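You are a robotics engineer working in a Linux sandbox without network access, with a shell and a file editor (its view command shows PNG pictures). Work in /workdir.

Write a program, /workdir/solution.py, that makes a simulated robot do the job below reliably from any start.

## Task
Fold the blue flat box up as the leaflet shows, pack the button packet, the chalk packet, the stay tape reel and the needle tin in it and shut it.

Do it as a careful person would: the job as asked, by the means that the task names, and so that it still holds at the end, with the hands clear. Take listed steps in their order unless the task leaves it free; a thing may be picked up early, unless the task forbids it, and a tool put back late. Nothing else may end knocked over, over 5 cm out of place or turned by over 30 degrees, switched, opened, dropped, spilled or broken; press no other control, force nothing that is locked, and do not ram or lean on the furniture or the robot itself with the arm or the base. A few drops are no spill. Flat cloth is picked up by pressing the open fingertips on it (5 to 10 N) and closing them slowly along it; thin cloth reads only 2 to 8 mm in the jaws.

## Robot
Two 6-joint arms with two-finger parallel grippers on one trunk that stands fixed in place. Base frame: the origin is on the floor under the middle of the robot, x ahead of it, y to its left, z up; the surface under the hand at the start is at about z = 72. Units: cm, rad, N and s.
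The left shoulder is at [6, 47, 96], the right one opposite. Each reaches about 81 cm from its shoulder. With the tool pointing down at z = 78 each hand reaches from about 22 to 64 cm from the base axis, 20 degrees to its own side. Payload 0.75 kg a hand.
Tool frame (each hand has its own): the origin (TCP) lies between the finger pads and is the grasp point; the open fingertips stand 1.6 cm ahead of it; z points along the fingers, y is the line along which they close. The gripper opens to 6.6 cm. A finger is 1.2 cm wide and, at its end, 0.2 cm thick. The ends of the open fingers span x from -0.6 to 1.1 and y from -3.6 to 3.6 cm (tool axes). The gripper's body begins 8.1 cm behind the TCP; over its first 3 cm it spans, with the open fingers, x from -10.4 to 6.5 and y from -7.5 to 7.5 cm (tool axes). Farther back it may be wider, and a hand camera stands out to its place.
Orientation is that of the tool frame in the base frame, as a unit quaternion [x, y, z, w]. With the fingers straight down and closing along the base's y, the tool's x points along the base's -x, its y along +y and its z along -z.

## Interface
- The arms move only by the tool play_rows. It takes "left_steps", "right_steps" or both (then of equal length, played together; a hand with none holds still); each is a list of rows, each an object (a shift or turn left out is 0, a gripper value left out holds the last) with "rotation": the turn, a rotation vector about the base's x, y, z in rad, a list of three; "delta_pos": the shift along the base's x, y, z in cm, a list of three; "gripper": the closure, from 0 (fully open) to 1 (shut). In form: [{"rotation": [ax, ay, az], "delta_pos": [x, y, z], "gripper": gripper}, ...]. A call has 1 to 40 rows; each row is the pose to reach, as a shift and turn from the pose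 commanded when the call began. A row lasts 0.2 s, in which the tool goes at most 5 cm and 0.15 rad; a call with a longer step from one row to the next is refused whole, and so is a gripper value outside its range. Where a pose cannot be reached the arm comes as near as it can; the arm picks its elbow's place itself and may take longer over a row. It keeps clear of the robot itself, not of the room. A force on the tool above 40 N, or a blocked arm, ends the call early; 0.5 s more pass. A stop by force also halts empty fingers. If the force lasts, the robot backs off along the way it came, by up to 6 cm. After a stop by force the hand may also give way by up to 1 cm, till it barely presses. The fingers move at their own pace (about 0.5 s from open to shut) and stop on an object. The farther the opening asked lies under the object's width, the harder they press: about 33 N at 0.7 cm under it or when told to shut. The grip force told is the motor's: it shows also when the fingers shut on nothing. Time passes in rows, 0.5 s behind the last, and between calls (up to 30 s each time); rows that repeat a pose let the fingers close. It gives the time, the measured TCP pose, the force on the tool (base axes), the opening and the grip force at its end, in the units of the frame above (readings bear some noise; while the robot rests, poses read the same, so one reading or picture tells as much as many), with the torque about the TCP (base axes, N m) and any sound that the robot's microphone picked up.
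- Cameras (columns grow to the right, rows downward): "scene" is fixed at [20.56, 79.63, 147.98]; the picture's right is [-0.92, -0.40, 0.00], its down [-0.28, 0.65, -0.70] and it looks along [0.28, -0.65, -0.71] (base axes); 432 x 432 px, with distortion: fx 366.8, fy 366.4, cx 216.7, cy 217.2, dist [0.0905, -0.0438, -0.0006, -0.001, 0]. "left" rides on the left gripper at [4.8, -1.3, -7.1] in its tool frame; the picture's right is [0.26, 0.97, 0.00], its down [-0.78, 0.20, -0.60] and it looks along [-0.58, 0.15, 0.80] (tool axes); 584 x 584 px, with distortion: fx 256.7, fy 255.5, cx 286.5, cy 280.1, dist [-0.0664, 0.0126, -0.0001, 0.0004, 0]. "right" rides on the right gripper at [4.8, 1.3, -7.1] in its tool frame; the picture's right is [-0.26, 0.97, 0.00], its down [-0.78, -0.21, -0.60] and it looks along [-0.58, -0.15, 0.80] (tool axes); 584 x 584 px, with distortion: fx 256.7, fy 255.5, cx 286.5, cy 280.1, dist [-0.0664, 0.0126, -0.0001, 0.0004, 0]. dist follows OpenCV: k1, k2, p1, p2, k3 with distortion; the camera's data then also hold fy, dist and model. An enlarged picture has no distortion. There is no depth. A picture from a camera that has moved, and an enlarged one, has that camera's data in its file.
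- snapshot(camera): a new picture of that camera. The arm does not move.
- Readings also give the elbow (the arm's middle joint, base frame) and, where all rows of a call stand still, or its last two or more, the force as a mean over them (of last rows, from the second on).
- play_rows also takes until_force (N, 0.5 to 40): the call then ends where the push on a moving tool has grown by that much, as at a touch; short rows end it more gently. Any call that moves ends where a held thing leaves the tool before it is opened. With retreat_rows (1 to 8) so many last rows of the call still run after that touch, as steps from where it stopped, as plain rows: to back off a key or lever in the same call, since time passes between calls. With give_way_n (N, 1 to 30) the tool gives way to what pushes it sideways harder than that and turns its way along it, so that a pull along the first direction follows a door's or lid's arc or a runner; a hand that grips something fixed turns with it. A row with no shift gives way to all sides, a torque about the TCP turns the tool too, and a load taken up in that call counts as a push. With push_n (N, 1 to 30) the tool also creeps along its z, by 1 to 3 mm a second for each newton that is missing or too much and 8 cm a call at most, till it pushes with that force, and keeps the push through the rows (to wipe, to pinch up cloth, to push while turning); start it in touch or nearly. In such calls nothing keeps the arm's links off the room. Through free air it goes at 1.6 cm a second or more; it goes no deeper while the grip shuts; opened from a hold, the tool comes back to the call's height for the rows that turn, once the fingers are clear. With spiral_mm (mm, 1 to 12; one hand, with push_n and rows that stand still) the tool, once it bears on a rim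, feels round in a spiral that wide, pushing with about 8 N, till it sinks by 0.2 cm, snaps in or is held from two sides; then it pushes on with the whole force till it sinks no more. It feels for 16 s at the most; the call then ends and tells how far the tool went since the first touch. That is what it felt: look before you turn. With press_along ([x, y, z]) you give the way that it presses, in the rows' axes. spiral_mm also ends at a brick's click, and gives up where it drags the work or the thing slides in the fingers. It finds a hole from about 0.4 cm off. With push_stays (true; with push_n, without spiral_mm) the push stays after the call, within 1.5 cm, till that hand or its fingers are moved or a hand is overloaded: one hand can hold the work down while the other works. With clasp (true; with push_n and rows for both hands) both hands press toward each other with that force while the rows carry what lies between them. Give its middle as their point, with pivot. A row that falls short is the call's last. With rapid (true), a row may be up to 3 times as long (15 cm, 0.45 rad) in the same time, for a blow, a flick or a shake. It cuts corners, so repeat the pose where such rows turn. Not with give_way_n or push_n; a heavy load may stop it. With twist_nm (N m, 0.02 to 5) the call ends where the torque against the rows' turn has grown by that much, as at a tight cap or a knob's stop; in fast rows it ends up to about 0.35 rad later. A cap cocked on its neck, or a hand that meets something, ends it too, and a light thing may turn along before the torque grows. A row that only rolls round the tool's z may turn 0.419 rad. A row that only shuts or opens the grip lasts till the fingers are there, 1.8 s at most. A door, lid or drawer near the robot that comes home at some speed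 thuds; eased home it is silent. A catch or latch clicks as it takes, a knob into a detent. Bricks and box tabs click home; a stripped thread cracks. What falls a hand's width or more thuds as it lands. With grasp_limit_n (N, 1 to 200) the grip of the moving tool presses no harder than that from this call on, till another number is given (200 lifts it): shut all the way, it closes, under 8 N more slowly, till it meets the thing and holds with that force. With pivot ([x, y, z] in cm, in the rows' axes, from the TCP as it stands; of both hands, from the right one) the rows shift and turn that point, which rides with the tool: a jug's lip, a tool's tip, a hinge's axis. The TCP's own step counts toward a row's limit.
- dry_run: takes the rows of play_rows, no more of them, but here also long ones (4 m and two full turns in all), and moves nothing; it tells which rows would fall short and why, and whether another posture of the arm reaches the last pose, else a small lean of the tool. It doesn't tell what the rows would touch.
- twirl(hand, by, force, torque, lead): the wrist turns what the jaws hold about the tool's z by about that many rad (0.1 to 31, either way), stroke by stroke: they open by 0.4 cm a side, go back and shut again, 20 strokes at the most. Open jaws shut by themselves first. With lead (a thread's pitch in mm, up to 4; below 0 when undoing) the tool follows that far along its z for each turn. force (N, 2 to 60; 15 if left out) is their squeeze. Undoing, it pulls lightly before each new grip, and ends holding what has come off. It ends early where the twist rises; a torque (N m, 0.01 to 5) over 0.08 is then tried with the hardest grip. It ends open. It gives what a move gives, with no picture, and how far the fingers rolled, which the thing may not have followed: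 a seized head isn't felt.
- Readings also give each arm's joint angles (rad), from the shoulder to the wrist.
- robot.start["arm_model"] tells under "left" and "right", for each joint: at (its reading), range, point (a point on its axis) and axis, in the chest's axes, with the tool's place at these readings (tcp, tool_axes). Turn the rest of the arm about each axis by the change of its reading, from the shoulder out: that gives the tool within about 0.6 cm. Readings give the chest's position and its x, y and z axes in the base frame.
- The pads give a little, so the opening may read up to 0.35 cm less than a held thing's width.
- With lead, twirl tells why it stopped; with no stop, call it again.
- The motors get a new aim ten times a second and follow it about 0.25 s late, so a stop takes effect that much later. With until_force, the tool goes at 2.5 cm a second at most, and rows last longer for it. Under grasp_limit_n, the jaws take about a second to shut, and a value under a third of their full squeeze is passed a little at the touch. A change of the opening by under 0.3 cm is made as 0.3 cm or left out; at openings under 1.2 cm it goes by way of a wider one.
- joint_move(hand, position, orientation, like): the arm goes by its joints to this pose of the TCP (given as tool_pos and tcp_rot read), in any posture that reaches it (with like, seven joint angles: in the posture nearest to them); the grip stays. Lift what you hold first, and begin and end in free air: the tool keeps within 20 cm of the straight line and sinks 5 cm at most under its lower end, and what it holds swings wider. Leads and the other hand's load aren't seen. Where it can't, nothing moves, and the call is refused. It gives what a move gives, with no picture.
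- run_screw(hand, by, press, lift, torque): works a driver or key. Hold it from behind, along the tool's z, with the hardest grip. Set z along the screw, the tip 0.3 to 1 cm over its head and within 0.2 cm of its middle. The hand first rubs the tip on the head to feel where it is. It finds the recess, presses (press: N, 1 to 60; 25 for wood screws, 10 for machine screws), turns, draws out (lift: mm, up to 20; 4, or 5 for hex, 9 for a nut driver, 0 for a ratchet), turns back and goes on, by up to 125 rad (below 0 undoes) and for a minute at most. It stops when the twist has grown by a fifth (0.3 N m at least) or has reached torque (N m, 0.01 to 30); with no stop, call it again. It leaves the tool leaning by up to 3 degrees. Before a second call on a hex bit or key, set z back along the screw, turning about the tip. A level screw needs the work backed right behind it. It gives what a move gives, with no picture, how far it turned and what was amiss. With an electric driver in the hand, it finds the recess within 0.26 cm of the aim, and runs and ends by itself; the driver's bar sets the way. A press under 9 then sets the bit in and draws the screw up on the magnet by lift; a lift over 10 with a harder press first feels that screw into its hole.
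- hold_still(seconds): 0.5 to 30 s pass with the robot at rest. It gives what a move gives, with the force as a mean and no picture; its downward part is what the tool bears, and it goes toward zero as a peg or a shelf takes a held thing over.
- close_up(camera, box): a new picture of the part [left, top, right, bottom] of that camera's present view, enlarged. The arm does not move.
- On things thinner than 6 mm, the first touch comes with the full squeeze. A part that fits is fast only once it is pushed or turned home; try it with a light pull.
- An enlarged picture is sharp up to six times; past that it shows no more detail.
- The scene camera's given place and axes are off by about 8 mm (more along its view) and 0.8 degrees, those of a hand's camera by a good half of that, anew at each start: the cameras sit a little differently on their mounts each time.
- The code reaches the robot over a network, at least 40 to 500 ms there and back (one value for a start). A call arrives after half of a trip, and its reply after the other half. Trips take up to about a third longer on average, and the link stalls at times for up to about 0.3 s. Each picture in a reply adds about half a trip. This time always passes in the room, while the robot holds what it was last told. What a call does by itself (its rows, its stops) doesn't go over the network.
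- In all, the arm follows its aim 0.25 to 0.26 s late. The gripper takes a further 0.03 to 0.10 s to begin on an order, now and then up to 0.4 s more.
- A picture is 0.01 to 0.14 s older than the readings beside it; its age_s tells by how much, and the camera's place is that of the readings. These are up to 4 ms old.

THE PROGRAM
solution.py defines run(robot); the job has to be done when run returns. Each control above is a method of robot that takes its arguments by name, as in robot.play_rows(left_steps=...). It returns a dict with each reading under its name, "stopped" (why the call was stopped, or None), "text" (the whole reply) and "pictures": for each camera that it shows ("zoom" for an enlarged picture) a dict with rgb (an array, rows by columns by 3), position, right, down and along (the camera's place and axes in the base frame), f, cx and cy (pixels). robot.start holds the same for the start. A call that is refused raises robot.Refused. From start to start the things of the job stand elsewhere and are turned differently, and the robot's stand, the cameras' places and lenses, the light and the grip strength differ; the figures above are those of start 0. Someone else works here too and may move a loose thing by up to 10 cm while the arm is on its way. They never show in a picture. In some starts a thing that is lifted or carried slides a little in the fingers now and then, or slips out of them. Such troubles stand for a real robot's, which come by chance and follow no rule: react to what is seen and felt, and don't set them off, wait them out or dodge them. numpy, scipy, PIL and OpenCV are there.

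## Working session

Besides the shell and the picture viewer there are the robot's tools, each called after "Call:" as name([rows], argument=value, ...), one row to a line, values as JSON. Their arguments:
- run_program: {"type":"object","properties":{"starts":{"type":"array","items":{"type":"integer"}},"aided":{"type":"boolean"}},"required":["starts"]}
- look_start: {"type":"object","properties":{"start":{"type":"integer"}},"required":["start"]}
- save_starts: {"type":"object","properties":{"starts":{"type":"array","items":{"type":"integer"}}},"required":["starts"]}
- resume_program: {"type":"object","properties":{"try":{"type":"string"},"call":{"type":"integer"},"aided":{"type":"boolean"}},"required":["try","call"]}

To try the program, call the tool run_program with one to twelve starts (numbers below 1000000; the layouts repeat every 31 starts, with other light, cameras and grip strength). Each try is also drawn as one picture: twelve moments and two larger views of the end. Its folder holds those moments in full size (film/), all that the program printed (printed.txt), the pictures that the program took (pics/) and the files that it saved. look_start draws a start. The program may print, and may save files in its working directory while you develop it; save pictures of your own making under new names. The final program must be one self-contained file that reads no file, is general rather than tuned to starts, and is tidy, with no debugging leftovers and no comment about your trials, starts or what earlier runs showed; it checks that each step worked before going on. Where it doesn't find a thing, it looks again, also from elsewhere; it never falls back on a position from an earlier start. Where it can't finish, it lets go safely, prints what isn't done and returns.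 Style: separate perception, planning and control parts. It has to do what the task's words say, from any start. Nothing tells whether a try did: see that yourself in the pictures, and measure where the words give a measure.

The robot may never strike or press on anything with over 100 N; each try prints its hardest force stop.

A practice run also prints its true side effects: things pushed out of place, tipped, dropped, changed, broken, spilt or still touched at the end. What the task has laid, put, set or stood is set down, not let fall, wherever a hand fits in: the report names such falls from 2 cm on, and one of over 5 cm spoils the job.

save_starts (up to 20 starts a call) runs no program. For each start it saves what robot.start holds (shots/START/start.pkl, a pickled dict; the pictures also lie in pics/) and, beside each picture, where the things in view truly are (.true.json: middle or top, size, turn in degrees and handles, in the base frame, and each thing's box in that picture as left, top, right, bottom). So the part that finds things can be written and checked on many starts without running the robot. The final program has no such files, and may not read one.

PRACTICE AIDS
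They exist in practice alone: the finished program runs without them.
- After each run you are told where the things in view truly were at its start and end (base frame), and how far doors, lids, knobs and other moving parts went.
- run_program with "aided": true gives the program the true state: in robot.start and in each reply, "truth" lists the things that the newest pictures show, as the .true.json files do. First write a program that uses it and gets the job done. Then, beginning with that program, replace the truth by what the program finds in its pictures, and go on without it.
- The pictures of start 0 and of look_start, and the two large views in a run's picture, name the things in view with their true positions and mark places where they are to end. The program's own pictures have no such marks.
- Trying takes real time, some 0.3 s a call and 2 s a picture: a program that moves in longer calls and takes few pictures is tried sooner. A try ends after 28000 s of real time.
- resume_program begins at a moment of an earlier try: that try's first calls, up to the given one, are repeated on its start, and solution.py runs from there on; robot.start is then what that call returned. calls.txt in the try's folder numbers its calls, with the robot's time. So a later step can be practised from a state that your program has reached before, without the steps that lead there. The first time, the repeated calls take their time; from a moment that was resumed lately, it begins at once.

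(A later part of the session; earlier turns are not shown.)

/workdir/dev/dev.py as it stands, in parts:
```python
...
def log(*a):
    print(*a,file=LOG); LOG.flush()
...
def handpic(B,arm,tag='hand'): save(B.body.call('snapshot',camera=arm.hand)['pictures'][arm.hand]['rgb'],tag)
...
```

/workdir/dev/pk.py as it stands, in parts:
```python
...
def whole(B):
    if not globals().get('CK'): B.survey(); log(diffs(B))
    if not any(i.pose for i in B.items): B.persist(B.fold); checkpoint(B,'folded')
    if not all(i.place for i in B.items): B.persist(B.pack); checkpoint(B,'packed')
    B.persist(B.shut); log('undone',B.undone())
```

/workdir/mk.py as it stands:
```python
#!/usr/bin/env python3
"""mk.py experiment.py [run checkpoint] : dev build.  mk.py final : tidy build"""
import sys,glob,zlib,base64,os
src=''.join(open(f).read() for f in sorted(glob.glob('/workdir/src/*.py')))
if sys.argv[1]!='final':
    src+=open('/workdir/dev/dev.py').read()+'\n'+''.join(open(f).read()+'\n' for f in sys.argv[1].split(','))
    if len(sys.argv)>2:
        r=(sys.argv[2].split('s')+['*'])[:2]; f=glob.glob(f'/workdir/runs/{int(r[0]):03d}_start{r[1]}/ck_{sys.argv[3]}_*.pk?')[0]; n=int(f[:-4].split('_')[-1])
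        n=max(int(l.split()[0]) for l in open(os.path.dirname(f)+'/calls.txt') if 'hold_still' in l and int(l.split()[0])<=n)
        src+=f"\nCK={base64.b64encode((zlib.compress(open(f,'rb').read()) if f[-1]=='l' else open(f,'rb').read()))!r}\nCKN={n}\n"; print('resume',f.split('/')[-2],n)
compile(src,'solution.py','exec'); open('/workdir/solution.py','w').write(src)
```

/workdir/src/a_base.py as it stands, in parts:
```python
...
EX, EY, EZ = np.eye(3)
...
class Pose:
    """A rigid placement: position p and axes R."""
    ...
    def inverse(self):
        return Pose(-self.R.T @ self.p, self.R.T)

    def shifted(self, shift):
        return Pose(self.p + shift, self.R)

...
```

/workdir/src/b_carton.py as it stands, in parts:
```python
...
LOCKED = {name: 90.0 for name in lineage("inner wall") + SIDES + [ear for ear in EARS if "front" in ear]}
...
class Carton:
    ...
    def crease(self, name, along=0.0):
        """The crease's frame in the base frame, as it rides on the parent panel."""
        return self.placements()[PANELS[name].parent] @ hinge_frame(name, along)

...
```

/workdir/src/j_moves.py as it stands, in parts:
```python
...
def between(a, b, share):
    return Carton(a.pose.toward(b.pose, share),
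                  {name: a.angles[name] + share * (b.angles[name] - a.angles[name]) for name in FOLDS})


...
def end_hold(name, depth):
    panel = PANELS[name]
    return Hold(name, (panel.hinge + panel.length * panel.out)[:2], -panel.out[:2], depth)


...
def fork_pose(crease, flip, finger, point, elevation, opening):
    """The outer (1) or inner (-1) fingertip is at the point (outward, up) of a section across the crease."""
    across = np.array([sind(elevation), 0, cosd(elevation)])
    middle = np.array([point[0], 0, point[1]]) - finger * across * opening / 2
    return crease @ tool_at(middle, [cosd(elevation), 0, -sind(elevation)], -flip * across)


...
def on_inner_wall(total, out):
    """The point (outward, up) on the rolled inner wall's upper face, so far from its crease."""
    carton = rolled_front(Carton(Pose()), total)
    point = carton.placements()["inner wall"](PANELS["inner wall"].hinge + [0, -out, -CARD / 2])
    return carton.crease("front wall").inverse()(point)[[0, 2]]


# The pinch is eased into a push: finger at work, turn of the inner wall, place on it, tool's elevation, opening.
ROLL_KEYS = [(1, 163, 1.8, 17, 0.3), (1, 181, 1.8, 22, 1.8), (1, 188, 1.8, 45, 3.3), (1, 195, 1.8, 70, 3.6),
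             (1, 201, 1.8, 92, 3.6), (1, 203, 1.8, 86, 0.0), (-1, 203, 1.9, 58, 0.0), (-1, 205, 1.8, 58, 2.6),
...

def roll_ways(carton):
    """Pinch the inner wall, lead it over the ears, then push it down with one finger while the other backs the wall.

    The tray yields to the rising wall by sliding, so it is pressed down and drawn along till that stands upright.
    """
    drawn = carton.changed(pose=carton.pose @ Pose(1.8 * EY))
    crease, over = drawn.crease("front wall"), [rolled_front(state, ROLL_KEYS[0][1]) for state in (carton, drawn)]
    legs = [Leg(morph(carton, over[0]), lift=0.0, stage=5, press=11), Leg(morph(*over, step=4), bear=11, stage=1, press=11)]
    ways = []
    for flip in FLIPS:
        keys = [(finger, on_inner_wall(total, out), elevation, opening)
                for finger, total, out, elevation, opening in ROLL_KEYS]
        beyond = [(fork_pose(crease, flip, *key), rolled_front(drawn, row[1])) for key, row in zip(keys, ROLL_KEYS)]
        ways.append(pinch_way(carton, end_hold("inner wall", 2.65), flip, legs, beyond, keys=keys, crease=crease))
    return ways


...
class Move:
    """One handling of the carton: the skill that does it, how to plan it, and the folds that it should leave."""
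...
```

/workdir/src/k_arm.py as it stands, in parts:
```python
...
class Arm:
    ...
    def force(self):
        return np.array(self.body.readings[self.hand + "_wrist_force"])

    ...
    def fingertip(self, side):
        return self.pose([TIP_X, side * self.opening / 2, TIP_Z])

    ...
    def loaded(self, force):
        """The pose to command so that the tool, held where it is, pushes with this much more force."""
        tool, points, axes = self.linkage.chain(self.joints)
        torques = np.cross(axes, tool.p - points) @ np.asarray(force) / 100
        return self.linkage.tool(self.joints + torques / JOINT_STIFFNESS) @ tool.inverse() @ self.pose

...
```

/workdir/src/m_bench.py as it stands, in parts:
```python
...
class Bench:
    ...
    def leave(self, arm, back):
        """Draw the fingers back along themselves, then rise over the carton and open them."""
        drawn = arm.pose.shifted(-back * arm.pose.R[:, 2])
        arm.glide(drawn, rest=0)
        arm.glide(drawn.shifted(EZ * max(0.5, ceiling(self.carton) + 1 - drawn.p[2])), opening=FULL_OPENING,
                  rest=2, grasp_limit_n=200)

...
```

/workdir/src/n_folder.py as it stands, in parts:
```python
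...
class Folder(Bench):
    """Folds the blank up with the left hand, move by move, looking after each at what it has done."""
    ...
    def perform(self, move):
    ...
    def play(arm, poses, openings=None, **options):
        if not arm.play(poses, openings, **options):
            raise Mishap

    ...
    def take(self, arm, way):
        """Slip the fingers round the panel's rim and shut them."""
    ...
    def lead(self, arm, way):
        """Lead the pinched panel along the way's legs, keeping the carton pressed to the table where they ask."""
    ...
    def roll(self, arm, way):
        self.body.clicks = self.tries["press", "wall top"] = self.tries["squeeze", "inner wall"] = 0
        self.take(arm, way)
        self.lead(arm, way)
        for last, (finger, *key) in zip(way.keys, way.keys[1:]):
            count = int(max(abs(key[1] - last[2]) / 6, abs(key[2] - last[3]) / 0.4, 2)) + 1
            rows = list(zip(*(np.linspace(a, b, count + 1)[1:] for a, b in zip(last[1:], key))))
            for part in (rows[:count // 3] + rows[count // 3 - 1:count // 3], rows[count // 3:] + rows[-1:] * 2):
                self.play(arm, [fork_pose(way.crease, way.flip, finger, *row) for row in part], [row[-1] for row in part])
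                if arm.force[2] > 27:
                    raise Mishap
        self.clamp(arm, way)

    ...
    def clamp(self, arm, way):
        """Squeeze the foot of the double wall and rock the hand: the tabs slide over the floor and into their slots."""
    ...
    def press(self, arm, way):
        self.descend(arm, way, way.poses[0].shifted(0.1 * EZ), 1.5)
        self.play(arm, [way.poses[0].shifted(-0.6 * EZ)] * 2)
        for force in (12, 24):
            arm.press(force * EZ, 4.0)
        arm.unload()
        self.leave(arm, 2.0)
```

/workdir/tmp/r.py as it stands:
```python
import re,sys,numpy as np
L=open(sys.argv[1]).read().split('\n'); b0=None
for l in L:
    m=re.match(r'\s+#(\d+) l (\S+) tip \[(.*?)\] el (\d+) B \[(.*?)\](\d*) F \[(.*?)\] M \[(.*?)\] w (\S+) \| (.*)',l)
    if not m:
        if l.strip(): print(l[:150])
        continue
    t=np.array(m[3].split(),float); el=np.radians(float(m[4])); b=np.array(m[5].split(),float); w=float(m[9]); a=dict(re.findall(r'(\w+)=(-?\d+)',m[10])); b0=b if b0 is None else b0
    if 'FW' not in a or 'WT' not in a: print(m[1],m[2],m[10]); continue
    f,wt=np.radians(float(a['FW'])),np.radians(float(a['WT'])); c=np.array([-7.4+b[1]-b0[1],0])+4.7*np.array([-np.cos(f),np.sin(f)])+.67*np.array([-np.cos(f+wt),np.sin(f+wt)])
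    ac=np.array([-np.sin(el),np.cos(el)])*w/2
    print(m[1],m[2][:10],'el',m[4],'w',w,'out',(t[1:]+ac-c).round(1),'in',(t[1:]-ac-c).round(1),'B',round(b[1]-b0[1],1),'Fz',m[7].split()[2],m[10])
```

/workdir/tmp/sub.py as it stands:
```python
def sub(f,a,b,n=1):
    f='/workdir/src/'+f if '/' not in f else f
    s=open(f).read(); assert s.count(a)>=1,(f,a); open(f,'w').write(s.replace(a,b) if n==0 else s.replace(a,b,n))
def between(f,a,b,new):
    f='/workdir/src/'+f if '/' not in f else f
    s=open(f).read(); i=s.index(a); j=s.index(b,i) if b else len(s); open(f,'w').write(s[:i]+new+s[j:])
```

Call:
resume_program(try="070_start67", call=405, aided=true)

```text
start 67: the program ran to its end; ended at 888 s after 44 calls; force stops 0; side effects: none; picture: runs/073_start67/film.png
truly, at the start (base frame, cm): blue flat box middle [42.1, 18.7, 72.1], turned -25.0 degrees; button packet middle [38.5, -17.8, 73.6], turned -119.0 degrees; blue flat box inside top [42.2, 18.8, 72.3], turned -25.0 degrees; chalk packet middle [41.8, -29.6, 73.6], turned -119.0 degrees; stay tape reel middle [34.3, -25.3, 73.6], turned -119.0 degrees; needle tin middle [46.0, -22.1, 73.6], turned -119.0 degrees; blue flat box wall top middle [36.9, 7.3, 72.1], turned to -0.0 degrees (shut 90.0, open 0.0); blue flat box inner wall middle [35.8, 4.9, 72.1], turned to 0.0 degrees (shut 90.0, open 0.0); blue flat box front wall middle [38.1, 9.8, 72.1], turned to -0.0 degrees (shut 90.0, open 0.0); blue flat box left front ear middle [27.5, 14.4, 72.1], turned to -0.0 degrees (shut 90.0, open 0.0); blue flat box right front ear middle [48.4, 4.8, 72.1], turned to -0.0 degrees (shut 90.0, open 0.0); blue flat box left side middle [31.6, 23.5, 72.1], turned to 0.0 degrees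 (shut 90.0, open 0.0); blue flat box right side middle [52.6, 13.9, 72.1], turned to 0.0 degrees (shut 90.0, open 0.0); trimmings board middle [40.1, -23.7, 72.4], turned -119.0 degrees; blue flat box back wall middle [46.2, 27.6, 72.1], turned to -0.0 degrees (shut 90.0, open 0.0); blue flat box left back ear middle [35.7, 32.3, 72.1], turned to 0.0 degrees (shut 90.0, open 0.0)
truly, at the end (base frame, cm): blue flat box middle [38.8, 37.8, 72.2], turned 5.0 degrees; button packet middle [38.5, -17.8, 73.6], turned -119.0 degrees; blue flat box inside top [38.8, 38.0, 72.3], turned 5.0 degrees; chalk packet middle [41.8, -29.6, 73.6], turned -119.0 degrees; stay tape reel middle [34.3, -25.3, 73.6], turned -119.0 degrees; needle tin middle [46.0, -22.1, 73.6], turned -119.0 degrees; blue flat box right side middle [48.2, 38.7, 74.5], turned to 84.3 degrees (shut 90.0, open 0.0); blue flat box right back ear middle [44.9, 45.6, 74.7], turned to 86.9 degrees (shut 90.0, open 0.0); blue flat box inner wall middle [39.6, 29.1, 78.4], turned to 11.6 degrees (shut 90.0, open 0.0); blue flat box right front ear middle [45.9, 31.3, 74.8], turned to 88.4 degrees (shut 90.0, open 0.0); blue flat box wall top middle [39.7, 27.7, 76.2], turned to 59.2 degrees (shut 90.0, open 0.0); blue flat box back wall middle [38.0, 47.6, 72.2], turned to 0.0 degrees (shut 90.0, open 0.0); blue flat box front wall middle [39.6, 29.0, 74.0], turned to 52.2 degrees (shut 90.0, open 0.0); blue flat box left back ear middle [31.4, 44.5, 74.8], turned to 84.9 degrees (shut 90.0, open 0.0); blue flat box left front ear middle [33.0, 30.1, 74.8], turned to 88.5 degrees (shut 90.0, open 0.0); blue flat box left side middle [29.5, 37.0, 74.5], turned to 83.7 degrees (shut 90.0, open 0.0)
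truly, parts that move: blue flat box wall top turns from 90 (shut) to 0 (open) degrees: -0 at the start, -0 to 96.4 on the way, 59.2 at the end; blue flat box inner wall turns from 90 (shut) to 0 (open) degrees: 0 at the start, -3 to 29.6 on the way, 11.6 at the end; blue flat box front wall turns from 90 (shut) to 0 (open) degrees: -0 at the start, -0 to 91.2 on the way, 52.2 at the end; blue flat box left front ear turns from 90 (shut) to 0 (open) degrees: -0 at the start, -0 to 105.2 on the way, 88.5 at the end; blue flat box right front ear turns from 90 (shut) to 0 (open) degrees: -0 at the start, -0 to 110.4 on the way, 88.4 at the end; blue flat box left side turns from 90 (shut) to 0 (open) degrees: 0 at the start, 0 to 90.6 on the way, 83.7 at the end; blue flat box right side turns from 90 (shut) to 0 (open) degrees: 0 at the start, 0 to 90.4 on the way, 84.3 at the end; blue flat box back wall turns from 90 (shut) to 0 (open) degrees: -0 at the start, -1 to 1 on the way, 0 at the end
```

```bash
cd /workdir && python3 tmp/r.py $(ls -d runs/* | tail -1)/log.txt | tail -42
```

```text
409 glide/desc el 79 w 2.0 out [0.1 6.2] in [2.1 5.9] B 0.0 Fz 2. FW=41 WT=59 IW=2
410 glide/sett el 80 w 2.0 out [0.1 5.4] in [2.1 5. ] B 0.0 Fz 1. FW=41 WT=59 IW=2
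411 glide/take el 80 w 2.0 out [-0.4  2.1] in [1.6 1.7] B 0.0 Fz 1. FW=41 WT=59 IW=2
412 play/take el 80 w 0.18 out [0.2 1.9] in [0.4 1.9] B 0.1 Fz 2. FW=41 WT=58 IW=1
413 play/lead el 48 w 0.18 out [1.3 2. ] in [1.4 1.9] B -0.1 Fz 1. FW=59 WT=68 IW=2
414 play/lead el 17 w 0.18 out [1.7 0.9] in [1.7 0.7] B 0.8 Fz 4. FW=77 WT=80 IW=5
415 press/lead el 17 w 0.18 out [1.6 0.8] in [1.7 0.6] B 0.8 Fz 4. FW=78 WT=80 IW=6
416 press/lead el 16 w 0.18 out [1.7 0.7] in [1.7 0.5] B 0.8 Fz 7. FW=77 WT=81 IW=6
417 press/lead el 16 w 0.18 out [1.7 0.7] in [1.8 0.5] B 0.8 Fz 10. FW=76 WT=83 IW=6
418 press/lead el 16 w 0.18 out [1.7 0.7] in [1.8 0.5] B 0.8 Fz 9. FW=76 WT=84 IW=6
419 play/lead el 16 w 0.18 out [1.7 0.6] in [1.8 0.5] B 0.9 Fz 11. FW=76 WT=86 IW=3
420 play/lead el 17 w 0.21 out [1.8 0.6] in [1.9 0.4] B 0.9 Fz 9. FW=88 WT=80 IW=-3
421 play/lead el 17 w 0.21 out [1.7 0.6] in [1.8 0.4] B 1.2 Fz 11. FW=91 WT=78 IW=-3
422 press/lead el 17 w 0.21 out [1.7 0.6] in [1.8 0.4] B 1.2 Fz 8. FW=91 WT=78 IW=-3
423 play/roll el 19 w 0.73 out [2.  0.3] in [ 2.2 -0.4] B 1.4 Fz 4. FW=86 WT=85 IW=6
424 play/roll el 22 w 1.9 out [2.1 0.2] in [ 2.8 -1.6] B 1.7 Fz 1. FW=87 WT=88 IW=6
425 play/roll el 28 w 2.26 out [2.2 0.2] in [ 3.3 -1.8] B 2.0 Fz 0. FW=87 WT=88 IW=5
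426 play/roll el 45 w 3.35 out [2.2 0.2] in [ 4.6 -2.1] B 2.0 Fz 0. FW=83 WT=92 IW=6
427 play/roll el 50 w 3.35 out [2.2 0.2] in [ 4.8 -2. ] B 2.0 Fz 1. FW=83 WT=94 IW=6
428 play/roll el 70 w 3.69 out [2.3 0. ] in [ 5.7 -1.2] B 2.0 Fz 4. FW=82 WT=95 IW=8
429 play/roll el 75 w 3.67 out [ 2.3 -0.1] in [ 5.9 -1. ] B 2.0 Fz 9. FW=82 WT=94 IW=12
430 play/roll el 88 w 3.61 out [2.3 0.1] in [ 5.9 -0. ] B 1.8 Fz 12. FW=83 WT=94 IW=13
431 play/roll el 89 w 2.47 out [ 2.2 -0.1] in [ 4.7 -0.1] B 1.7 Fz 14. FW=83 WT=93 IW=14
432 play/roll el 86 w 0.0 out [ 2.1 -0.4] in [ 2.1 -0.4] B 2.2 Fz 11. FW=84 WT=90 IW=24
433 play/roll el 81 w 0.0 out [ 2.1 -0.5] in [ 2.1 -0.5] B 1.6 Fz 10. FW=84 WT=88 IW=30
434 play/roll el 58 w 0.0 out [ 2.3 -0.5] in [ 2.3 -0.5] B 1.5 Fz 8. FW=84 WT=90 IW=25
435 play/roll el 58 w 0.78 out [ 2.  -0.4] in [ 2.6 -0.8] B 1.4 Fz 4. FW=88 WT=95 IW=21
436 play/roll el 59 w 2.65 out [0.9 0.3] in [ 3.2 -1. ] B 0.9 Fz -2. FW=87 WT=96 IW=20
437 play/roll el 60 w 3.35 out [0.5 1.1] in [ 3.4 -0.6] B 0.5 Fz -2. FW=86 WT=91 IW=19
438 play/roll el 68 w 5.56 out [-1.   1.4] in [ 4.1 -0.6] B -0.1 Fz -1. FW=86 WT=89 IW=18
439 play/roll el 73 w 5.25 out [-0.7  1. ] in [ 4.3 -0.5] B -0.3 Fz 1. FW=85 WT=88 IW=18
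440 play/roll el 83 w 4.97 out [-0.6  0.2] in [ 4.4 -0.5] B -0.3 Fz 17. FW=84 WT=88 IW=18
441 play/roll el 84 w 4.6 out [-0.8  0.1] in [ 3.8 -0.4] B -0.3 Fz 36. FW=84 WT=88 IW=21
442 unloa/perf el 85 w 4.55 out [-0.5  0.2] in [ 4.  -0.2] B -0.5 Fz 6. FW=81 WT=88 IW=19
443 grip/perfo el 85 w 6.55 out [-2.4  0.2] in [ 4.1 -0.4] B 0.1 Fz 3. FW=82 WT=88 IW=20
444 glide/leav el 85 w 6.55 out [0.4 3.5] in [6.9 2.9] B 0.3 Fz -3. FW=52 WT=59 IW=12
445 glide/leav el 85 w 6.55 out [0.2 8.2] in [6.8 7.7] B 0.3 Fz -4. FW=52 WT=59 IW=12
m18 #406 roll IW e(0, 0.84) MISHAP:roll/perform v2:0.93 (38.4,37.5,5)[0.4,0.3,0] FW53 WT61 IW8/12 LS87/84 LFE89 LBE86 RS85 RFE89 RBE88
end #44 clock 887.1 real 77
```

```bash
cd /workdir && cat > dev/x.py <<'E'
def roll(self, arm, way):
    self.take(arm, way)
    self.lead(arm, way)
    K=[(163,2.3,17,0.3),(181,2.3,22,1.6),(190,2.3,36,3.0),(200,2.4,42,3.8),(213,2.6,45,4.3)]
    keys=[(on_inner_wall(t,d),e,w) for t,d,e,w in K]
    for last, key in zip(keys, keys[1:]):
        count = int(max(abs(key[1] - last[1]) / 6, abs(key[2] - last[2]) / 0.4, 2)) + 1
        rows = list(zip(*(np.linspace(a, b, count + 1)[1:] for a, b in zip(last, key))))
        rows += rows[-1:] * 2
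        self.play(arm, [fork_pose(way.crease, way.flip, 1, *row) for row in rows], [row[-1] for row in rows])
    arm.press(16*EZ,3.5)
    pin=way.crease.inverse()(arm.fingertip(way.flip))[[0,2]]; log('pin',pin)
    for t,d,bear,extra in [(224,2.8,20,0),(235,3.0,22,0),(246,3.3,25,0),(256,3.5,25,0),(265,3.6,25,0.1),(270,3.7,25,0.4),(270,3.7,25,1.0)]:
        span=on_inner_wall(t,d)-pin; el=np.degrees(np.arctan2(*span)); w=np.linalg.norm(span)+extra
        self.play(arm,[fork_pose(way.crease,way.flip,-1,pin,el,w)]*3,w)
        pin[1]+=np.clip((arm.force[2]-bear)/30,-0.3,0.4)
    handpic(self,arm)
    arm.play([arm.loaded(arm.force)]*3,arm.opening-1.5)
    self.leave(arm,5.5)
Folder.roll=roll
def experiment(B):
    global VERB
    VERB=("FW","WT","IW")
    B.perform(Move("roll", "inner wall", roll_ways, LOCKED)); return
    whole(B)
E
sed -i 's/end_hold("inner wall", 2.65)/end_hold("inner wall", 2.15)/' src/j_moves.py; ./mk.py dev/pk.py,dev/x.py 70s67 m18
```

```text
resume 070_start67 405
```

Call:
resume_program(try="070_start67", call=405, aided=true)

```text
start 67: the program ran to its end; ended at 880 s after 41 calls; force stops 1, the hardest at 43 N; side effects: none; picture: runs/074_start67/film.png
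truly, at the start (base frame, cm): blue flat box middle [42.1, 18.7, 72.1], turned -25.0 degrees; button packet middle [38.5, -17.8, 73.6], turned -119.0 degrees; blue flat box inside top [42.2, 18.8, 72.3], turned -25.0 degrees; chalk packet middle [41.8, -29.6, 73.6], turned -119.0 degrees; stay tape reel middle [34.3, -25.3, 73.6], turned -119.0 degrees; needle tin middle [46.0, -22.1, 73.6], turned -119.0 degrees; blue flat box wall top middle [36.9, 7.3, 72.1], turned to -0.0 degrees (shut 90.0, open 0.0); blue flat box inner wall middle [35.8, 4.9, 72.1], turned to 0.0 degrees (shut 90.0, open 0.0); blue flat box front wall middle [38.1, 9.8, 72.1], turned to -0.0 degrees (shut 90.0, open 0.0); blue flat box left front ear middle [27.5, 14.4, 72.1], turned to -0.0 degrees (shut 90.0, open 0.0); blue flat box right front ear middle [48.4, 4.8, 72.1], turned to -0.0 degrees (shut 90.0, open 0.0); blue flat box left side middle [31.6, 23.5, 72.1], turned to 0.0 degrees (shut 90.0, open 0.0); blue flat box right side middle [52.6, 13.9, 72.1], turned to 0.0 degrees (shut 90.0, open 0.0); trimmings board middle [40.1, -23.7, 72.4], turned -119.0 degrees; blue flat box back wall middle [46.2, 27.6, 72.1], turned to -0.0 degrees (shut 90.0, open 0.0); blue flat box left back ear middle [35.7, 32.3, 72.1], turned to 0.0 degrees (shut 90.0, open 0.0)
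truly, at the end (base frame, cm): blue flat box middle [39.8, 36.6, 72.2], turned 8.0 degrees; button packet middle [38.5, -17.8, 73.6], turned -119.0 degrees; blue flat box inside top [39.8, 36.8, 72.3], turned 8.0 degrees; chalk packet middle [41.8, -29.6, 73.6], turned -119.0 degrees; stay tape reel middle [34.3, -25.3, 73.6], turned -119.0 degrees; needle tin middle [46.0, -22.1, 73.6], turned -119.0 degrees; blue flat box right back ear middle [45.6, 44.7, 74.7], turned to 86.9 degrees (shut 90.0, open 0.0); blue flat box right side middle [49.1, 37.9, 74.5], turned to 84.3 degrees (shut 90.0, open 0.0); blue flat box inner wall middle [40.9, 28.6, 77.8], turned to 34.0 degrees (shut 90.0, open 0.0); blue flat box right front ear middle [47.2, 30.4, 74.8], turned to 87.6 degrees (shut 90.0, open 0.0); blue flat box back wall middle [38.5, 46.3, 72.2], turned to 0.1 degrees (shut 90.0, open 0.0); blue flat box wall top middle [41.2, 26.6, 76.2], turned to 59.3 degrees (shut 90.0, open 0.0); blue flat box left back ear middle [32.1, 43.0, 74.8], turned to 84.9 degrees (shut 90.0, open 0.0); blue flat box front wall middle [41.0, 27.9, 74.0], turned to 52.4 degrees (shut 90.0, open 0.0); blue flat box left side middle [30.5, 35.4, 74.5], turned to 83.7 degrees (shut 90.0, open 0.0); blue flat box left front ear middle [34.3, 28.6, 74.8], turned to 87.6 degrees (shut 90.0, open 0.0)
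truly, parts that move: blue flat box wall top turns from 90 (shut) to 0 (open) degrees: -0 at the start, -0 to 98.1 on the way, 59.3 at the end; blue flat box inner wall turns from 90 (shut) to 0 (open) degrees: 0 at the start, -2.3 to 66.1 on the way, 34 at the end; blue flat box front wall turns from 90 (shut) to 0 (open) degrees: -0 at the start, -0 to 91.3 on the way, 52.4 at the end; blue flat box left front ear turns from 90 (shut) to 0 (open) degrees: -0 at the start, -0 to 106.6 on the way, 87.6 at the end; blue flat box right front ear turns from 90 (shut) to 0 (open) degrees: -0 at the start, -0 to 111.8 on the way, 87.6 at the end; blue flat box left side turns from 90 (shut) to 0 (open) degrees: 0 at the start, 0 to 91.7 on the way, 83.7 at the end; blue flat box right side turns from 90 (shut) to 0 (open) degrees: 0 at the start, 0 to 91.7 on the way, 84.3 at the end; blue flat box back wall turns from 90 (shut) to 0 (open) degrees: -0 at the start, -0.1 to 1.1 on the way, 0.1 at the end
```

```bash
cd /workdir && python3 tmp/r.py $(ls -d runs/* | tail -1)/log.txt | tail -26
```

```text
421 play/lead el 17 w 0.23 out [2.3 0.7] in [2.4 0.4] B 1.5 Fz 9. FW=91 WT=79 IW=-2
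422 press/lead el 17 w 0.23 out [2.3 0.6] in [2.4 0.4] B 1.5 Fz 8. FW=91 WT=79 IW=-2
423 press/lead el 17 w 0.23 out [2.3 0.7] in [2.3 0.4] B 1.5 Fz 13. FW=90 WT=80 IW=-2
424 play/roll el 22 w 1.66 out [ 2.5 -0.1] in [ 3.1 -1.6] B 1.6 Fz 9. FW=87 WT=94 IW=7
425 play/roll el 37 w 3.09 out [ 2.5 -0.3] in [ 4.4 -2.8] B 1.8 Fz 4. FW=90 WT=95 IW=8
426 play/roll el 42 w 3.9 out [ 2.7 -0.3] in [ 5.3 -3.2] B 1.7 Fz 2. FW=88 WT=96 IW=8
427 play/roll el 45 w 4.34 out [ 2.5 -0.5] in [ 5.6 -3.6] B 1.7 Fz 11. FW=88 WT=95 IW=15
428 press/roll el 45 w 4.39 out [ 2.5 -0.7] in [ 5.6 -3.8] B 1.7 Fz 14. FW=88 WT=94 IW=17
429 press/roll el 45 w 4.34 out [ 2.5 -0.7] in [ 5.6 -3.8] B 1.7 Fz 13. FW=88 WT=94 IW=21
430 press/roll el 46 w 4.37 out [ 2.4 -0.9] in [ 5.6 -3.9] B 1.7 Fz 13. FW=88 WT=94 IW=24
431 press/roll el 46 w 4.32 out [ 2.5 -1.2] in [ 5.6 -4.2] B 1.7 Fz 11. FW=88 WT=93 IW=29
432 press/roll el 47 w 4.13 out [ 2.7 -1.4] in [ 5.7 -4.2] B 1.7 Fz 13. FW=88 WT=97 IW=28
433 press/roll el 47 w 4.13 out [ 2.7 -1.4] in [ 5.7 -4.3] B 1.7 Fz 19. FW=88 WT=97 IW=28
pin [-6.09  0.38]
434 play/roll el 51 w 4.08 out [ 2.5 -1.7] in [ 5.7 -4.3] B 1.7 Fz 18. FW=88 WT=97 IW=35
435 play/roll el 60 w 4.08 out [ 2.1 -2.2] in [ 5.7 -4.3] B 1.7 Fz 18. FW=88 WT=98 IW=47
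436 play/roll el 68 w 4.03 out [ 1.8 -2.8] in [ 5.6 -4.3] B 1.7 Fz 24. FW=89 WT=98 IW=56
437 play/roll el 75 w 4.29 out [ 1.7 -3.2] in [ 5.9 -4.3] B 1.7 Fz 29. FW=89 WT=98 IW=60
   ! 438 play_rows stopped in row 3 (left hand): the force on the tool passed its limit at 43 N (the readings are from after the stop); the commanded 
438 play/roll el 80 w 5.07 out [ 1.6 -3.2] in [ 6.6 -4.1] B 1.1 Fz 2. FW=89 WT=94 IW=66
439 unloa/perf el 80 w 5.07 out [ 1.6 -3.2] in [ 6.6 -4.1] B 1.1 Fz 2. FW=89 WT=94 IW=66
440 grip/perfo el 80 w 6.58 out [ 1.9 -3. ] in [ 8.4 -4.2] B 0.1 Fz 0. FW=88 WT=95 IW=60
441 glide/leav el 80 w 6.58 out [6.6 0.8] in [13.1 -0.3] B -1.0 Fz -3. FW=53 WT=60 IW=34
442 glide/leav el 80 w 6.58 out [7.  8.2] in [13.5  7.1] B -1.0 Fz -2. FW=52 WT=59 IW=34
m18 #406 roll IW e(0, 0.84) MISHAP:play/roll v2:0.95 (39.4,36.3,7)[0.4,0.3,1] FW53 WT59 IW33 LS85 LFE88 LBE86 RS84 RFE88 RBE88
end #41 clock 879.7 real 62
```

```bash
cd /workdir && python3 - <<'E'
exec(open('tmp/sub.py').read())
between('src/j_moves.py','ROLL_KEYS = ','\n\ndef roll_ways','''ROLL_KEYS = [(1, 163, 1.1, 17, 0.3), (1, 180, 1.1, 22, 2.0), (1, 185, 1.1, 42, 4.2), (1, 187, 1.1, 70, 4.3),
             (1, 188, 1.1, 98, 4.0), (1, 188, 1.1, 92, 0.0), (-1, 188, 1.2, 60, 0.0), (-1, 190, 1.2, 62, 3.0),
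             (-1, 192, 1.4, 70, 5.6), (-1, 212, 2.3, 92, 5.6), (-1, 230, 3.2, 92, 3.7), (-1, 245, 4.1, 90, 2.7)]
''')
sub('src/j_moves.py','end_hold("inner wall", 2.15)','end_hold("inner wall", 3.4)')
between('src/n_folder.py','        for last, (finger, *key) in zip(way.keys','        self.clamp(arm, way)','''        lift = 0.0
        for last, (finger, *key) in zip(way.keys, way.keys[1:]):
            count = int(max(abs(key[1] - last[2]) / 6, abs(key[2] - last[3]) / 0.4, 2)) + 1
            rows = list(zip(*(np.linspace(a, b, count + 1)[1:] for a, b in zip(last[1:], key))))
            rows += rows[-1:] * 2
            poses = [fork_pose(way.crease, way.flip, finger, *row).shifted(lift * EZ) for row in rows]
            self.play(arm, poses, [row[-1] for row in rows])
            lift = np.clip(lift + (arm.force[2] - 13) / 50, -0.3, 0.5) if key[2] < 5 and key[0][1] > 4 else 0.0
''')
E
cat > dev/x.py <<'E'
def experiment(B):
    global VERB
    VERB=("FW","WT","IW")
    B.perform(Move("roll", "inner wall", roll_ways, LOCKED)); return
    whole(B)
E
./mk.py dev/pk.py,dev/x.py 70s67 m18
```

```text
resume 070_start67 405
```

Call:
resume_program(try="070_start67", call=405, aided=true)

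```text
start 67: the program ran to its end; ended at 880 s after 34 calls; force stops 1, the hardest at 49 N; side effects: none; picture: runs/075_start67/film.png
truly, at the start (base frame, cm): blue flat box middle [42.1, 18.7, 72.1], turned -25.0 degrees; button packet middle [38.5, -17.8, 73.6], turned -119.0 degrees; blue flat box inside top [42.2, 18.8, 72.3], turned -25.0 degrees; chalk packet middle [41.8, -29.6, 73.6], turned -119.0 degrees; stay tape reel middle [34.3, -25.3, 73.6], turned -119.0 degrees; needle tin middle [46.0, -22.1, 73.6], turned -119.0 degrees; blue flat box wall top middle [36.9, 7.3, 72.1], turned to -0.0 degrees (shut 90.0, open 0.0); blue flat box inner wall middle [35.8, 4.9, 72.1], turned to 0.0 degrees (shut 90.0, open 0.0); blue flat box front wall middle [38.1, 9.8, 72.1], turned to -0.0 degrees (shut 90.0, open 0.0); blue flat box left front ear middle [27.5, 14.4, 72.1], turned to -0.0 degrees (shut 90.0, open 0.0); blue flat box right front ear middle [48.4, 4.8, 72.1], turned to -0.0 degrees (shut 90.0, open 0.0); blue flat box left side middle [31.6, 23.5, 72.1], turned to 0.0 degrees (shut 90.0, open 0.0); blue flat box right side middle [52.6, 13.9, 72.1], turned to 0.0 degrees (shut 90.0, open 0.0); trimmings board middle [40.1, -23.7, 72.4], turned -119.0 degrees; blue flat box back wall middle [46.2, 27.6, 72.1], turned to -0.0 degrees (shut 90.0, open 0.0); blue flat box left back ear middle [35.7, 32.3, 72.1], turned to 0.0 degrees (shut 90.0, open 0.0)
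truly, at the end (base frame, cm): blue flat box middle [38.7, 43.0, 72.2], turned 6.0 degrees; button packet middle [38.5, -17.8, 73.6], turned -119.0 degrees; blue flat box inside top [38.6, 43.1, 72.3], turned 6.0 degrees; chalk packet middle [41.8, -29.6, 73.6], turned -119.0 degrees; stay tape reel middle [34.3, -25.3, 73.6], turned -119.0 degrees; needle tin middle [46.0, -22.1, 73.6], turned -119.0 degrees; blue flat box inner wall middle [39.7, 34.0, 78.6], turned to 5.0 degrees (shut 90.0, open 0.0); blue flat box right front ear middle [45.9, 36.6, 74.8], turned to 88.7 degrees (shut 90.0, open 0.0); blue flat box right side middle [48.0, 44.0, 74.5], turned to 84.2 degrees (shut 90.0, open 0.0); blue flat box wall top middle [39.8, 32.9, 76.2], turned to 59.2 degrees (shut 90.0, open 0.0); blue flat box right back ear middle [44.6, 50.9, 74.7], turned to 86.9 degrees (shut 90.0, open 0.0); blue flat box front wall middle [39.7, 34.2, 74.0], turned to 52.3 degrees (shut 90.0, open 0.0); blue flat box left front ear middle [33.0, 35.1, 74.8], turned to 88.7 degrees (shut 90.0, open 0.0); blue flat box left side middle [29.3, 41.9, 74.5], turned to 83.6 degrees (shut 90.0, open 0.0); blue flat box back wall middle [37.6, 52.7, 72.2], turned to -0.0 degrees (shut 90.0, open 0.0); blue flat box left back ear middle [31.1, 49.5, 74.8], turned to 84.9 degrees (shut 90.0, open 0.0)
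truly, parts that move: blue flat box wall top turns from 90 (shut) to 0 (open) degrees: -0 at the start, -0 to 97.1 on the way, 59.2 at the end; blue flat box inner wall turns from 90 (shut) to 0 (open) degrees: 0 at the start, -3.2 to 12.7 on the way, 5 at the end; blue flat box front wall turns from 90 (shut) to 0 (open) degrees: -0 at the start, -0 to 91.5 on the way, 52.3 at the end; blue flat box left front ear turns from 90 (shut) to 0 (open) degrees: -0 at the start, -0 to 107.1 on the way, 88.7 at the end; blue flat box right front ear turns from 90 (shut) to 0 (open) degrees: -0 at the start, -0 to 112 on the way, 88.7 at the end; blue flat box left side turns from 90 (shut) to 0 (open) degrees: 0 at the start, 0 to 90.5 on the way, 83.6 at the end; blue flat box right side turns from 90 (shut) to 0 (open) degrees: 0 at the start, 0 to 90.6 on the way, 84.2 at the end; blue flat box back wall turns from 90 (shut) to 0 (open) degrees: -0 at the start, -2.1 to 0.7 on the way, -0 at the end
```

```bash
cd /workdir && python3 tmp/r.py $(ls -d runs/* | tail -1)/log.txt | tail -30
```

```text
409 glide/desc el 79 w 2.0 out [0.1 6.3] in [2.1 5.9] B 0.0 Fz 2. FW=41 WT=59 IW=2
410 glide/sett el 80 w 2.0 out [0.1 5.4] in [2.1 5. ] B 0.0 Fz 1. FW=41 WT=59 IW=2
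411 glide/sett el 80 w 2.0 out [0.2 5.4] in [2.1 5. ] B 0.0 Fz 0. FW=41 WT=59 IW=2
412 glide/take el 80 w 2.0 out [-0.7  1.5] in [1.2 1.1] B 0.0 Fz 2. FW=41 WT=59 IW=2
413 play/take el 80 w 0.18 out [0.2 1.4] in [0.4 1.3] B 0.0 Fz 2. FW=39 WT=60 IW=1
414 play/lead el 49 w 0.18 out [0.8 1.4] in [0.9 1.2] B -0.0 Fz 2. FW=59 WT=69 IW=2
415 play/lead el 17 w 0.18 out [1.2 0.7] in [1.2 0.5] B 0.9 Fz 3. FW=76 WT=81 IW=5
416 press/lead el 17 w 0.18 out [1.1 0.6] in [1.2 0.4] B 0.9 Fz 6. FW=76 WT=82 IW=5
417 press/lead el 16 w 0.18 out [1.2 0.6] in [1.3 0.4] B 0.9 Fz 9. FW=75 WT=83 IW=5
418 play/lead el 16 w 0.18 out [1.3 0.5] in [1.3 0.4] B 0.9 Fz 8. FW=76 WT=84 IW=4
419 play/lead el 17 w 0.21 out [1.2 0.5] in [1.2 0.3] B 1.0 Fz 11. FW=85 WT=83 IW=-2
420 play/lead el 17 w 0.21 out [1.2 0.5] in [1.3 0.3] B 1.7 Fz 10. FW=92 WT=77 IW=-3
421 press/lead el 17 w 0.21 out [1.2 0.5] in [1.3 0.3] B 1.7 Fz 10. FW=92 WT=77 IW=-3
422 play/roll el 23 w 2.05 out [1.6 0.1] in [ 2.4 -1.8] B 2.0 Fz 6. FW=83 WT=96 IW=6
423 play/roll el 42 w 4.37 out [1.5 0.2] in [ 4.5 -3. ] B 2.1 Fz 6. FW=78 WT=97 IW=6
424 play/roll el 70 w 4.37 out [1.7 0.2] in [ 5.8 -1.3] B 2.1 Fz 10. FW=78 WT=97 IW=6
425 play/roll el 82 w 4.06 out [1.7 0.8] in [5.8 0.3] B 2.1 Fz 14. FW=78 WT=96 IW=8
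426 play/roll el 87 w 0.0 out [1.6 0.2] in [1.6 0.2] B 2.8 Fz 21. FW=78 WT=95 IW=9
427 play/roll el 59 w 0.0 out [0.7 0.4] in [0.7 0.4] B 2.5 Fz 20. FW=78 WT=95 IW=10
428 play/roll el 62 w 2.89 out [-1.1  1.6] in [1.4 0.3] B 2.7 Fz 16. FW=78 WT=94 IW=12
429 play/roll el 70 w 5.51 out [-3.6  2.1] in [1.5 0.2] B 2.8 Fz 15. FW=78 WT=94 IW=11
430 play/roll el 88 w 5.62 out [-4.1  0.1] in [ 1.6 -0.1] B 2.8 Fz 33. FW=78 WT=94 IW=13
   ! 431 play_rows stopped in row 2 (left hand): the force on the tool passed its limit at 49 N (the readings are from after the stop); the commanded 
431 play/roll el 88 w 5.2 out [-3.7  0.2] in [1.5 0. ] B 2.9 Fz 5. FW=78 WT=94 IW=12
432 unloa/perf el 88 w 5.23 out [-3.7  0.2] in [1.5 0.1] B 2.9 Fz 4. FW=77 WT=94 IW=11
433 grip/perfo el 88 w 6.6 out [-5.1  0.3] in [1.5 0.1] B 3.3 Fz 2. FW=77 WT=94 IW=10
434 glide/leav el 88 w 6.6 out [-5.   4.1] in [1.6 3.8] B 5.5 Fz -3. FW=53 WT=60 IW=5
435 glide/leav el 88 w 6.6 out [-5.2  8.1] in [1.4 7.8] B 5.5 Fz -3. FW=52 WT=59 IW=5
m18 #406 roll IW e(0, 0.82) MISHAP:play/roll v2:0.94 (38.3,42.6,6)[0.4,0.4,0] FW53 WT51/59 IW13/5 LS86/84 LFE89 LBE86 RS84 RFE88 RBE89
end #34 clock 879.5 real 63
```

```bash
cd /workdir && python3 - <<'E'
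exec(open('tmp/sub.py').read())
between('src/j_moves.py','ROLL_KEYS = ','\n\ndef roll_ways','''ROLL_KEYS = [(1, 163, 1.0, 17, 0.3), (1, 190, 1.5, 22, 2.2), (1, 198, 1.7, 42, 3.8), (1, 200, 1.7, 70, 3.9),
             (1, 201, 1.7, 90, 3.7), (1, 201, 1.7, 86, 0.0), (-1, 201, 1.8, 52, 0.0), (-1, 202, 2.1, 58, 3.0),
             (-1, 204, 2.5, 72, 6.2), (-1, 212, 2.7, 98, 6.2), (-1, 215, 2.8, 96, 3.7), (-1, 230, 3.2, 92, 3.2),
             (-1, 245, 4.1, 90, 2.7)]
''')
sub('src/j_moves.py','end_hold("inner wall", 3.4)','end_hold("inner wall", 3.0)')
sub('src/j_moves.py','crease, over = drawn.crease("front wall"), [','crease = drawn.crease("front wall") @ Pose(-0.5 * EX)\n    over = [')
sub('src/j_moves.py','Pose(1.8 * EY)','Pose(1.6 * EY)')
between('src/n_folder.py','        lift = 0.0\n        for last, (finger, *key)','        self.clamp(arm, way)','''        for last, (finger, *key) in zip(way.keys, way.keys[1:]):
            count = int(max(abs(key[1] - last[2]) / 6, abs(key[2] - last[3]) / 0.6, 2)) + 1
            rows = list(zip(*(np.linspace(a, b, count + 1)[1:] for a, b in zip(last[1:], key))))
            rows += rows[-1:] * 2
            self.play(arm, [fork_pose(way.crease, way.flip, finger, *row) for row in rows], [row[-1] for row in rows])
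            if arm.force[2] > 30:
                raise Mishap
''')
E
./mk.py dev/pk.py,dev/x.py 70s67 m18
```

```text
resume 070_start67 405
```

Call:
resume_program(try="070_start67", call=405, aided=true)

```text
start 67: the program ran to its end; ended at 885 s after 38 calls; force stops 1, the hardest at 53 N; side effects: none; picture: runs/076_start67/film.png
truly, at the start (base frame, cm): blue flat box middle [42.1, 18.7, 72.1], turned -25.0 degrees; button packet middle [38.5, -17.8, 73.6], turned -119.0 degrees; blue flat box inside top [42.2, 18.8, 72.3], turned -25.0 degrees; chalk packet middle [41.8, -29.6, 73.6], turned -119.0 degrees; stay tape reel middle [34.3, -25.3, 73.6], turned -119.0 degrees; needle tin middle [46.0, -22.1, 73.6], turned -119.0 degrees; blue flat box wall top middle [36.9, 7.3, 72.1], turned to -0.0 degrees (shut 90.0, open 0.0); blue flat box inner wall middle [35.8, 4.9, 72.1], turned to 0.0 degrees (shut 90.0, open 0.0); blue flat box front wall middle [38.1, 9.8, 72.1], turned to -0.0 degrees (shut 90.0, open 0.0); blue flat box left front ear middle [27.5, 14.4, 72.1], turned to -0.0 degrees (shut 90.0, open 0.0); blue flat box right front ear middle [48.4, 4.8, 72.1], turned to -0.0 degrees (shut 90.0, open 0.0); blue flat box left side middle [31.6, 23.5, 72.1], turned to 0.0 degrees (shut 90.0, open 0.0); blue flat box right side middle [52.6, 13.9, 72.1], turned to 0.0 degrees (shut 90.0, open 0.0); trimmings board middle [40.1, -23.7, 72.4], turned -119.0 degrees; blue flat box back wall middle [46.2, 27.6, 72.1], turned to -0.0 degrees (shut 90.0, open 0.0); blue flat box left back ear middle [35.7, 32.3, 72.1], turned to 0.0 degrees (shut 90.0, open 0.0)
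truly, at the end (base frame, cm): blue flat box middle [38.5, 43.0, 72.2], turned 8.0 degrees; button packet middle [38.5, -17.8, 73.6], turned -119.0 degrees; blue flat box inside top [38.5, 43.2, 72.3], turned 8.0 degrees; chalk packet middle [41.8, -29.6, 73.6], turned -119.0 degrees; stay tape reel middle [34.3, -25.3, 73.6], turned -119.0 degrees; needle tin middle [46.0, -22.1, 73.6], turned -119.0 degrees; blue flat box inner wall middle [39.8, 33.3, 78.6], turned to 0.7 degrees (shut 90.0, open 0.0); blue flat box right front ear middle [45.9, 36.8, 74.8], turned to 88.5 degrees (shut 90.0, open 0.0); blue flat box right side middle [47.8, 44.3, 74.5], turned to 84.1 degrees (shut 90.0, open 0.0); blue flat box wall top middle [39.9, 32.7, 76.0], turned to 54.3 degrees (shut 90.0, open 0.0); blue flat box front wall middle [39.7, 34.1, 73.9], turned to 48.7 degrees (shut 90.0, open 0.0); blue flat box right back ear middle [44.2, 51.0, 74.8], turned to 86.9 degrees (shut 90.0, open 0.0); blue flat box left front ear middle [33.0, 35.1, 74.8], turned to 89.9 degrees (shut 90.0, open 0.0); blue flat box left side middle [29.2, 41.7, 74.5], turned to 83.5 degrees (shut 90.0, open 0.0); blue flat box back wall middle [37.2, 52.7, 72.2], turned to -0.1 degrees (shut 90.0, open 0.0); blue flat box left back ear middle [30.8, 49.3, 74.8], turned to 84.9 degrees (shut 90.0, open 0.0)
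truly, parts that move: blue flat box wall top turns from 90 (shut) to 0 (open) degrees: -0 at the start, -0 to 97.4 on the way, 54.3 at the end; blue flat box inner wall turns from 90 (shut) to 0 (open) degrees: 0 at the start, -3.3 to 10.9 on the way, 0.7 at the end; blue flat box front wall turns from 90 (shut) to 0 (open) degrees: -0 at the start, -0 to 91.3 on the way, 48.7 at the end; blue flat box left front ear turns from 90 (shut) to 0 (open) degrees: -0 at the start, -0 to 106.6 on the way, 89.9 at the end; blue flat box right front ear turns from 90 (shut) to 0 (open) degrees: -0 at the start, -0 to 111.7 on the way, 88.5 at the end; blue flat box left side turns from 90 (shut) to 0 (open) degrees: 0 at the start, 0 to 91.7 on the way, 83.5 at the end; blue flat box right side turns from 90 (shut) to 0 (open) degrees: 0 at the start, 0 to 91.7 on the way, 84.1 at the end; blue flat box back wall turns from 90 (shut) to 0 (open) degrees: -0 at the start, -0.2 to 1 on the way, -0.1 at the end
```

```bash
cd /workdir && python3 tmp/r.py $(ls -d runs/* | tail -1)/log.txt | tail -28
```

```text
415 play/lead el 17 w 0.18 out [1.6 0.7] in [1.6 0.6] B 0.9 Fz 2. FW=77 WT=80 IW=5
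416 press/lead el 16 w 0.18 out [1.5 0.6] in [1.6 0.5] B 0.8 Fz 5. FW=77 WT=81 IW=5
417 press/lead el 16 w 0.18 out [1.6 0.7] in [1.6 0.5] B 0.8 Fz 9. FW=76 WT=82 IW=5
418 play/lead el 16 w 0.18 out [1.5 0.6] in [1.5 0.4] B 0.9 Fz 7. FW=77 WT=84 IW=4
419 play/lead el 17 w 0.21 out [1.5 0.6] in [1.6 0.4] B 0.9 Fz 10. FW=86 WT=82 IW=-2
420 play/lead el 17 w 0.21 out [1.6 0.5] in [1.6 0.3] B 1.5 Fz 9. FW=91 WT=78 IW=-3
421 play/roll el 22 w 2.24 out [2.  0.1] in [ 2.9 -1.9] B 2.0 Fz 9. FW=85 WT=92 IW=6
422 play/roll el 42 w 3.87 out [ 2.1 -0.3] in [ 4.7 -3.2] B 2.0 Fz 8. FW=90 WT=95 IW=10
423 play/roll el 71 w 3.82 out [ 2.2 -0.3] in [ 5.8 -1.6] B 2.0 Fz 8. FW=90 WT=95 IW=11
424 play/roll el 89 w 3.74 out [ 2.1 -0.2] in [ 5.9 -0.2] B 1.8 Fz 7. FW=90 WT=96 IW=7
425 play/roll el 87 w 0.0 out [ 2.8 -0.4] in [ 2.8 -0.4] B 1.1 Fz 4. FW=90 WT=97 IW=7
426 play/roll el 52 w 0.0 out [ 3. -0.] in [ 3. -0.] B 0.5 Fz 4. FW=87 WT=95 IW=6
427 play/roll el 58 w 2.96 out [1.7 0.5] in [ 4.2 -1. ] B 0.4 Fz -1. FW=90 WT=97 IW=10
428 play/roll el 72 w 6.24 out [1.  1.5] in [ 6.9 -0.5] B 0.4 Fz -2. FW=55 WT=73 IW=2
429 play/roll el 82 w 6.21 out [-0.1  1. ] in [6.  0.1] B 3.1 Fz 3. FW=32 WT=60 IW=2
430 play/roll el 83 w 3.72 out [-0.6 -0.8] in [ 3.1 -1.2] B 5.4 Fz -3. FW=40 WT=59 IW=1
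431 play/roll el 88 w 3.12 out [-0.2 -1.5] in [ 2.9 -1.6] B 5.5 Fz -3. FW=41 WT=59 IW=1
432 play/roll el 89 w 2.81 out [-0.5 -1.8] in [ 2.3 -1.8] B 5.7 Fz 2. FW=41 WT=59 IW=1
433 play/clamp el 89 w 1.53 out [-0.1 -1.8] in [ 1.5 -1.9] B 5.7 Fz 25. FW=43 WT=59 IW=1
434 play/clamp el 81 w 1.53 out [ 0.3 -1.6] in [ 1.8 -1.8] B 5.5 Fz 27. FW=33 WT=59 IW=1
   ! 435 play_rows stopped in row 3 (left hand): the force on the tool passed its limit at 53 N (the readings are from after the stop); the commanded 
435 play/clamp el 89 w 1.33 out [-0.1 -1.6] in [ 1.3 -1.7] B 5.5 Fz 12. FW=42 WT=60 IW=1
436 unloa/perf el 88 w 1.04 out [-0.1 -1.6] in [ 0.9 -1.7] B 5.5 Fz 10. FW=49 WT=55 IW=1
437 grip/perfo el 88 w 3.04 out [-1.3 -1.8] in [ 1.8 -1.9] B 5.5 Fz 2. FW=49 WT=54 IW=1
438 glide/leav el 87 w 3.04 out [-0.9  1.2] in [2.1 1.1] B 5.5 Fz -2. FW=49 WT=54 IW=1
439 glide/leav el 87 w 6.6 out [-3.3  8.1] in [3.3 7.8] B 5.5 Fz -2. FW=49 WT=54 IW=1
m18 #406 roll IW e(0, 0.69) MISHAP:play/clamp v2:0.89 (38.2,42.6,7)[0.3,0.4,1] FW50 WT55 LS86/84 LFE89 LBE86 RS85 RFE86/88 RBE88
end #38 clock 884.6 real 73
```

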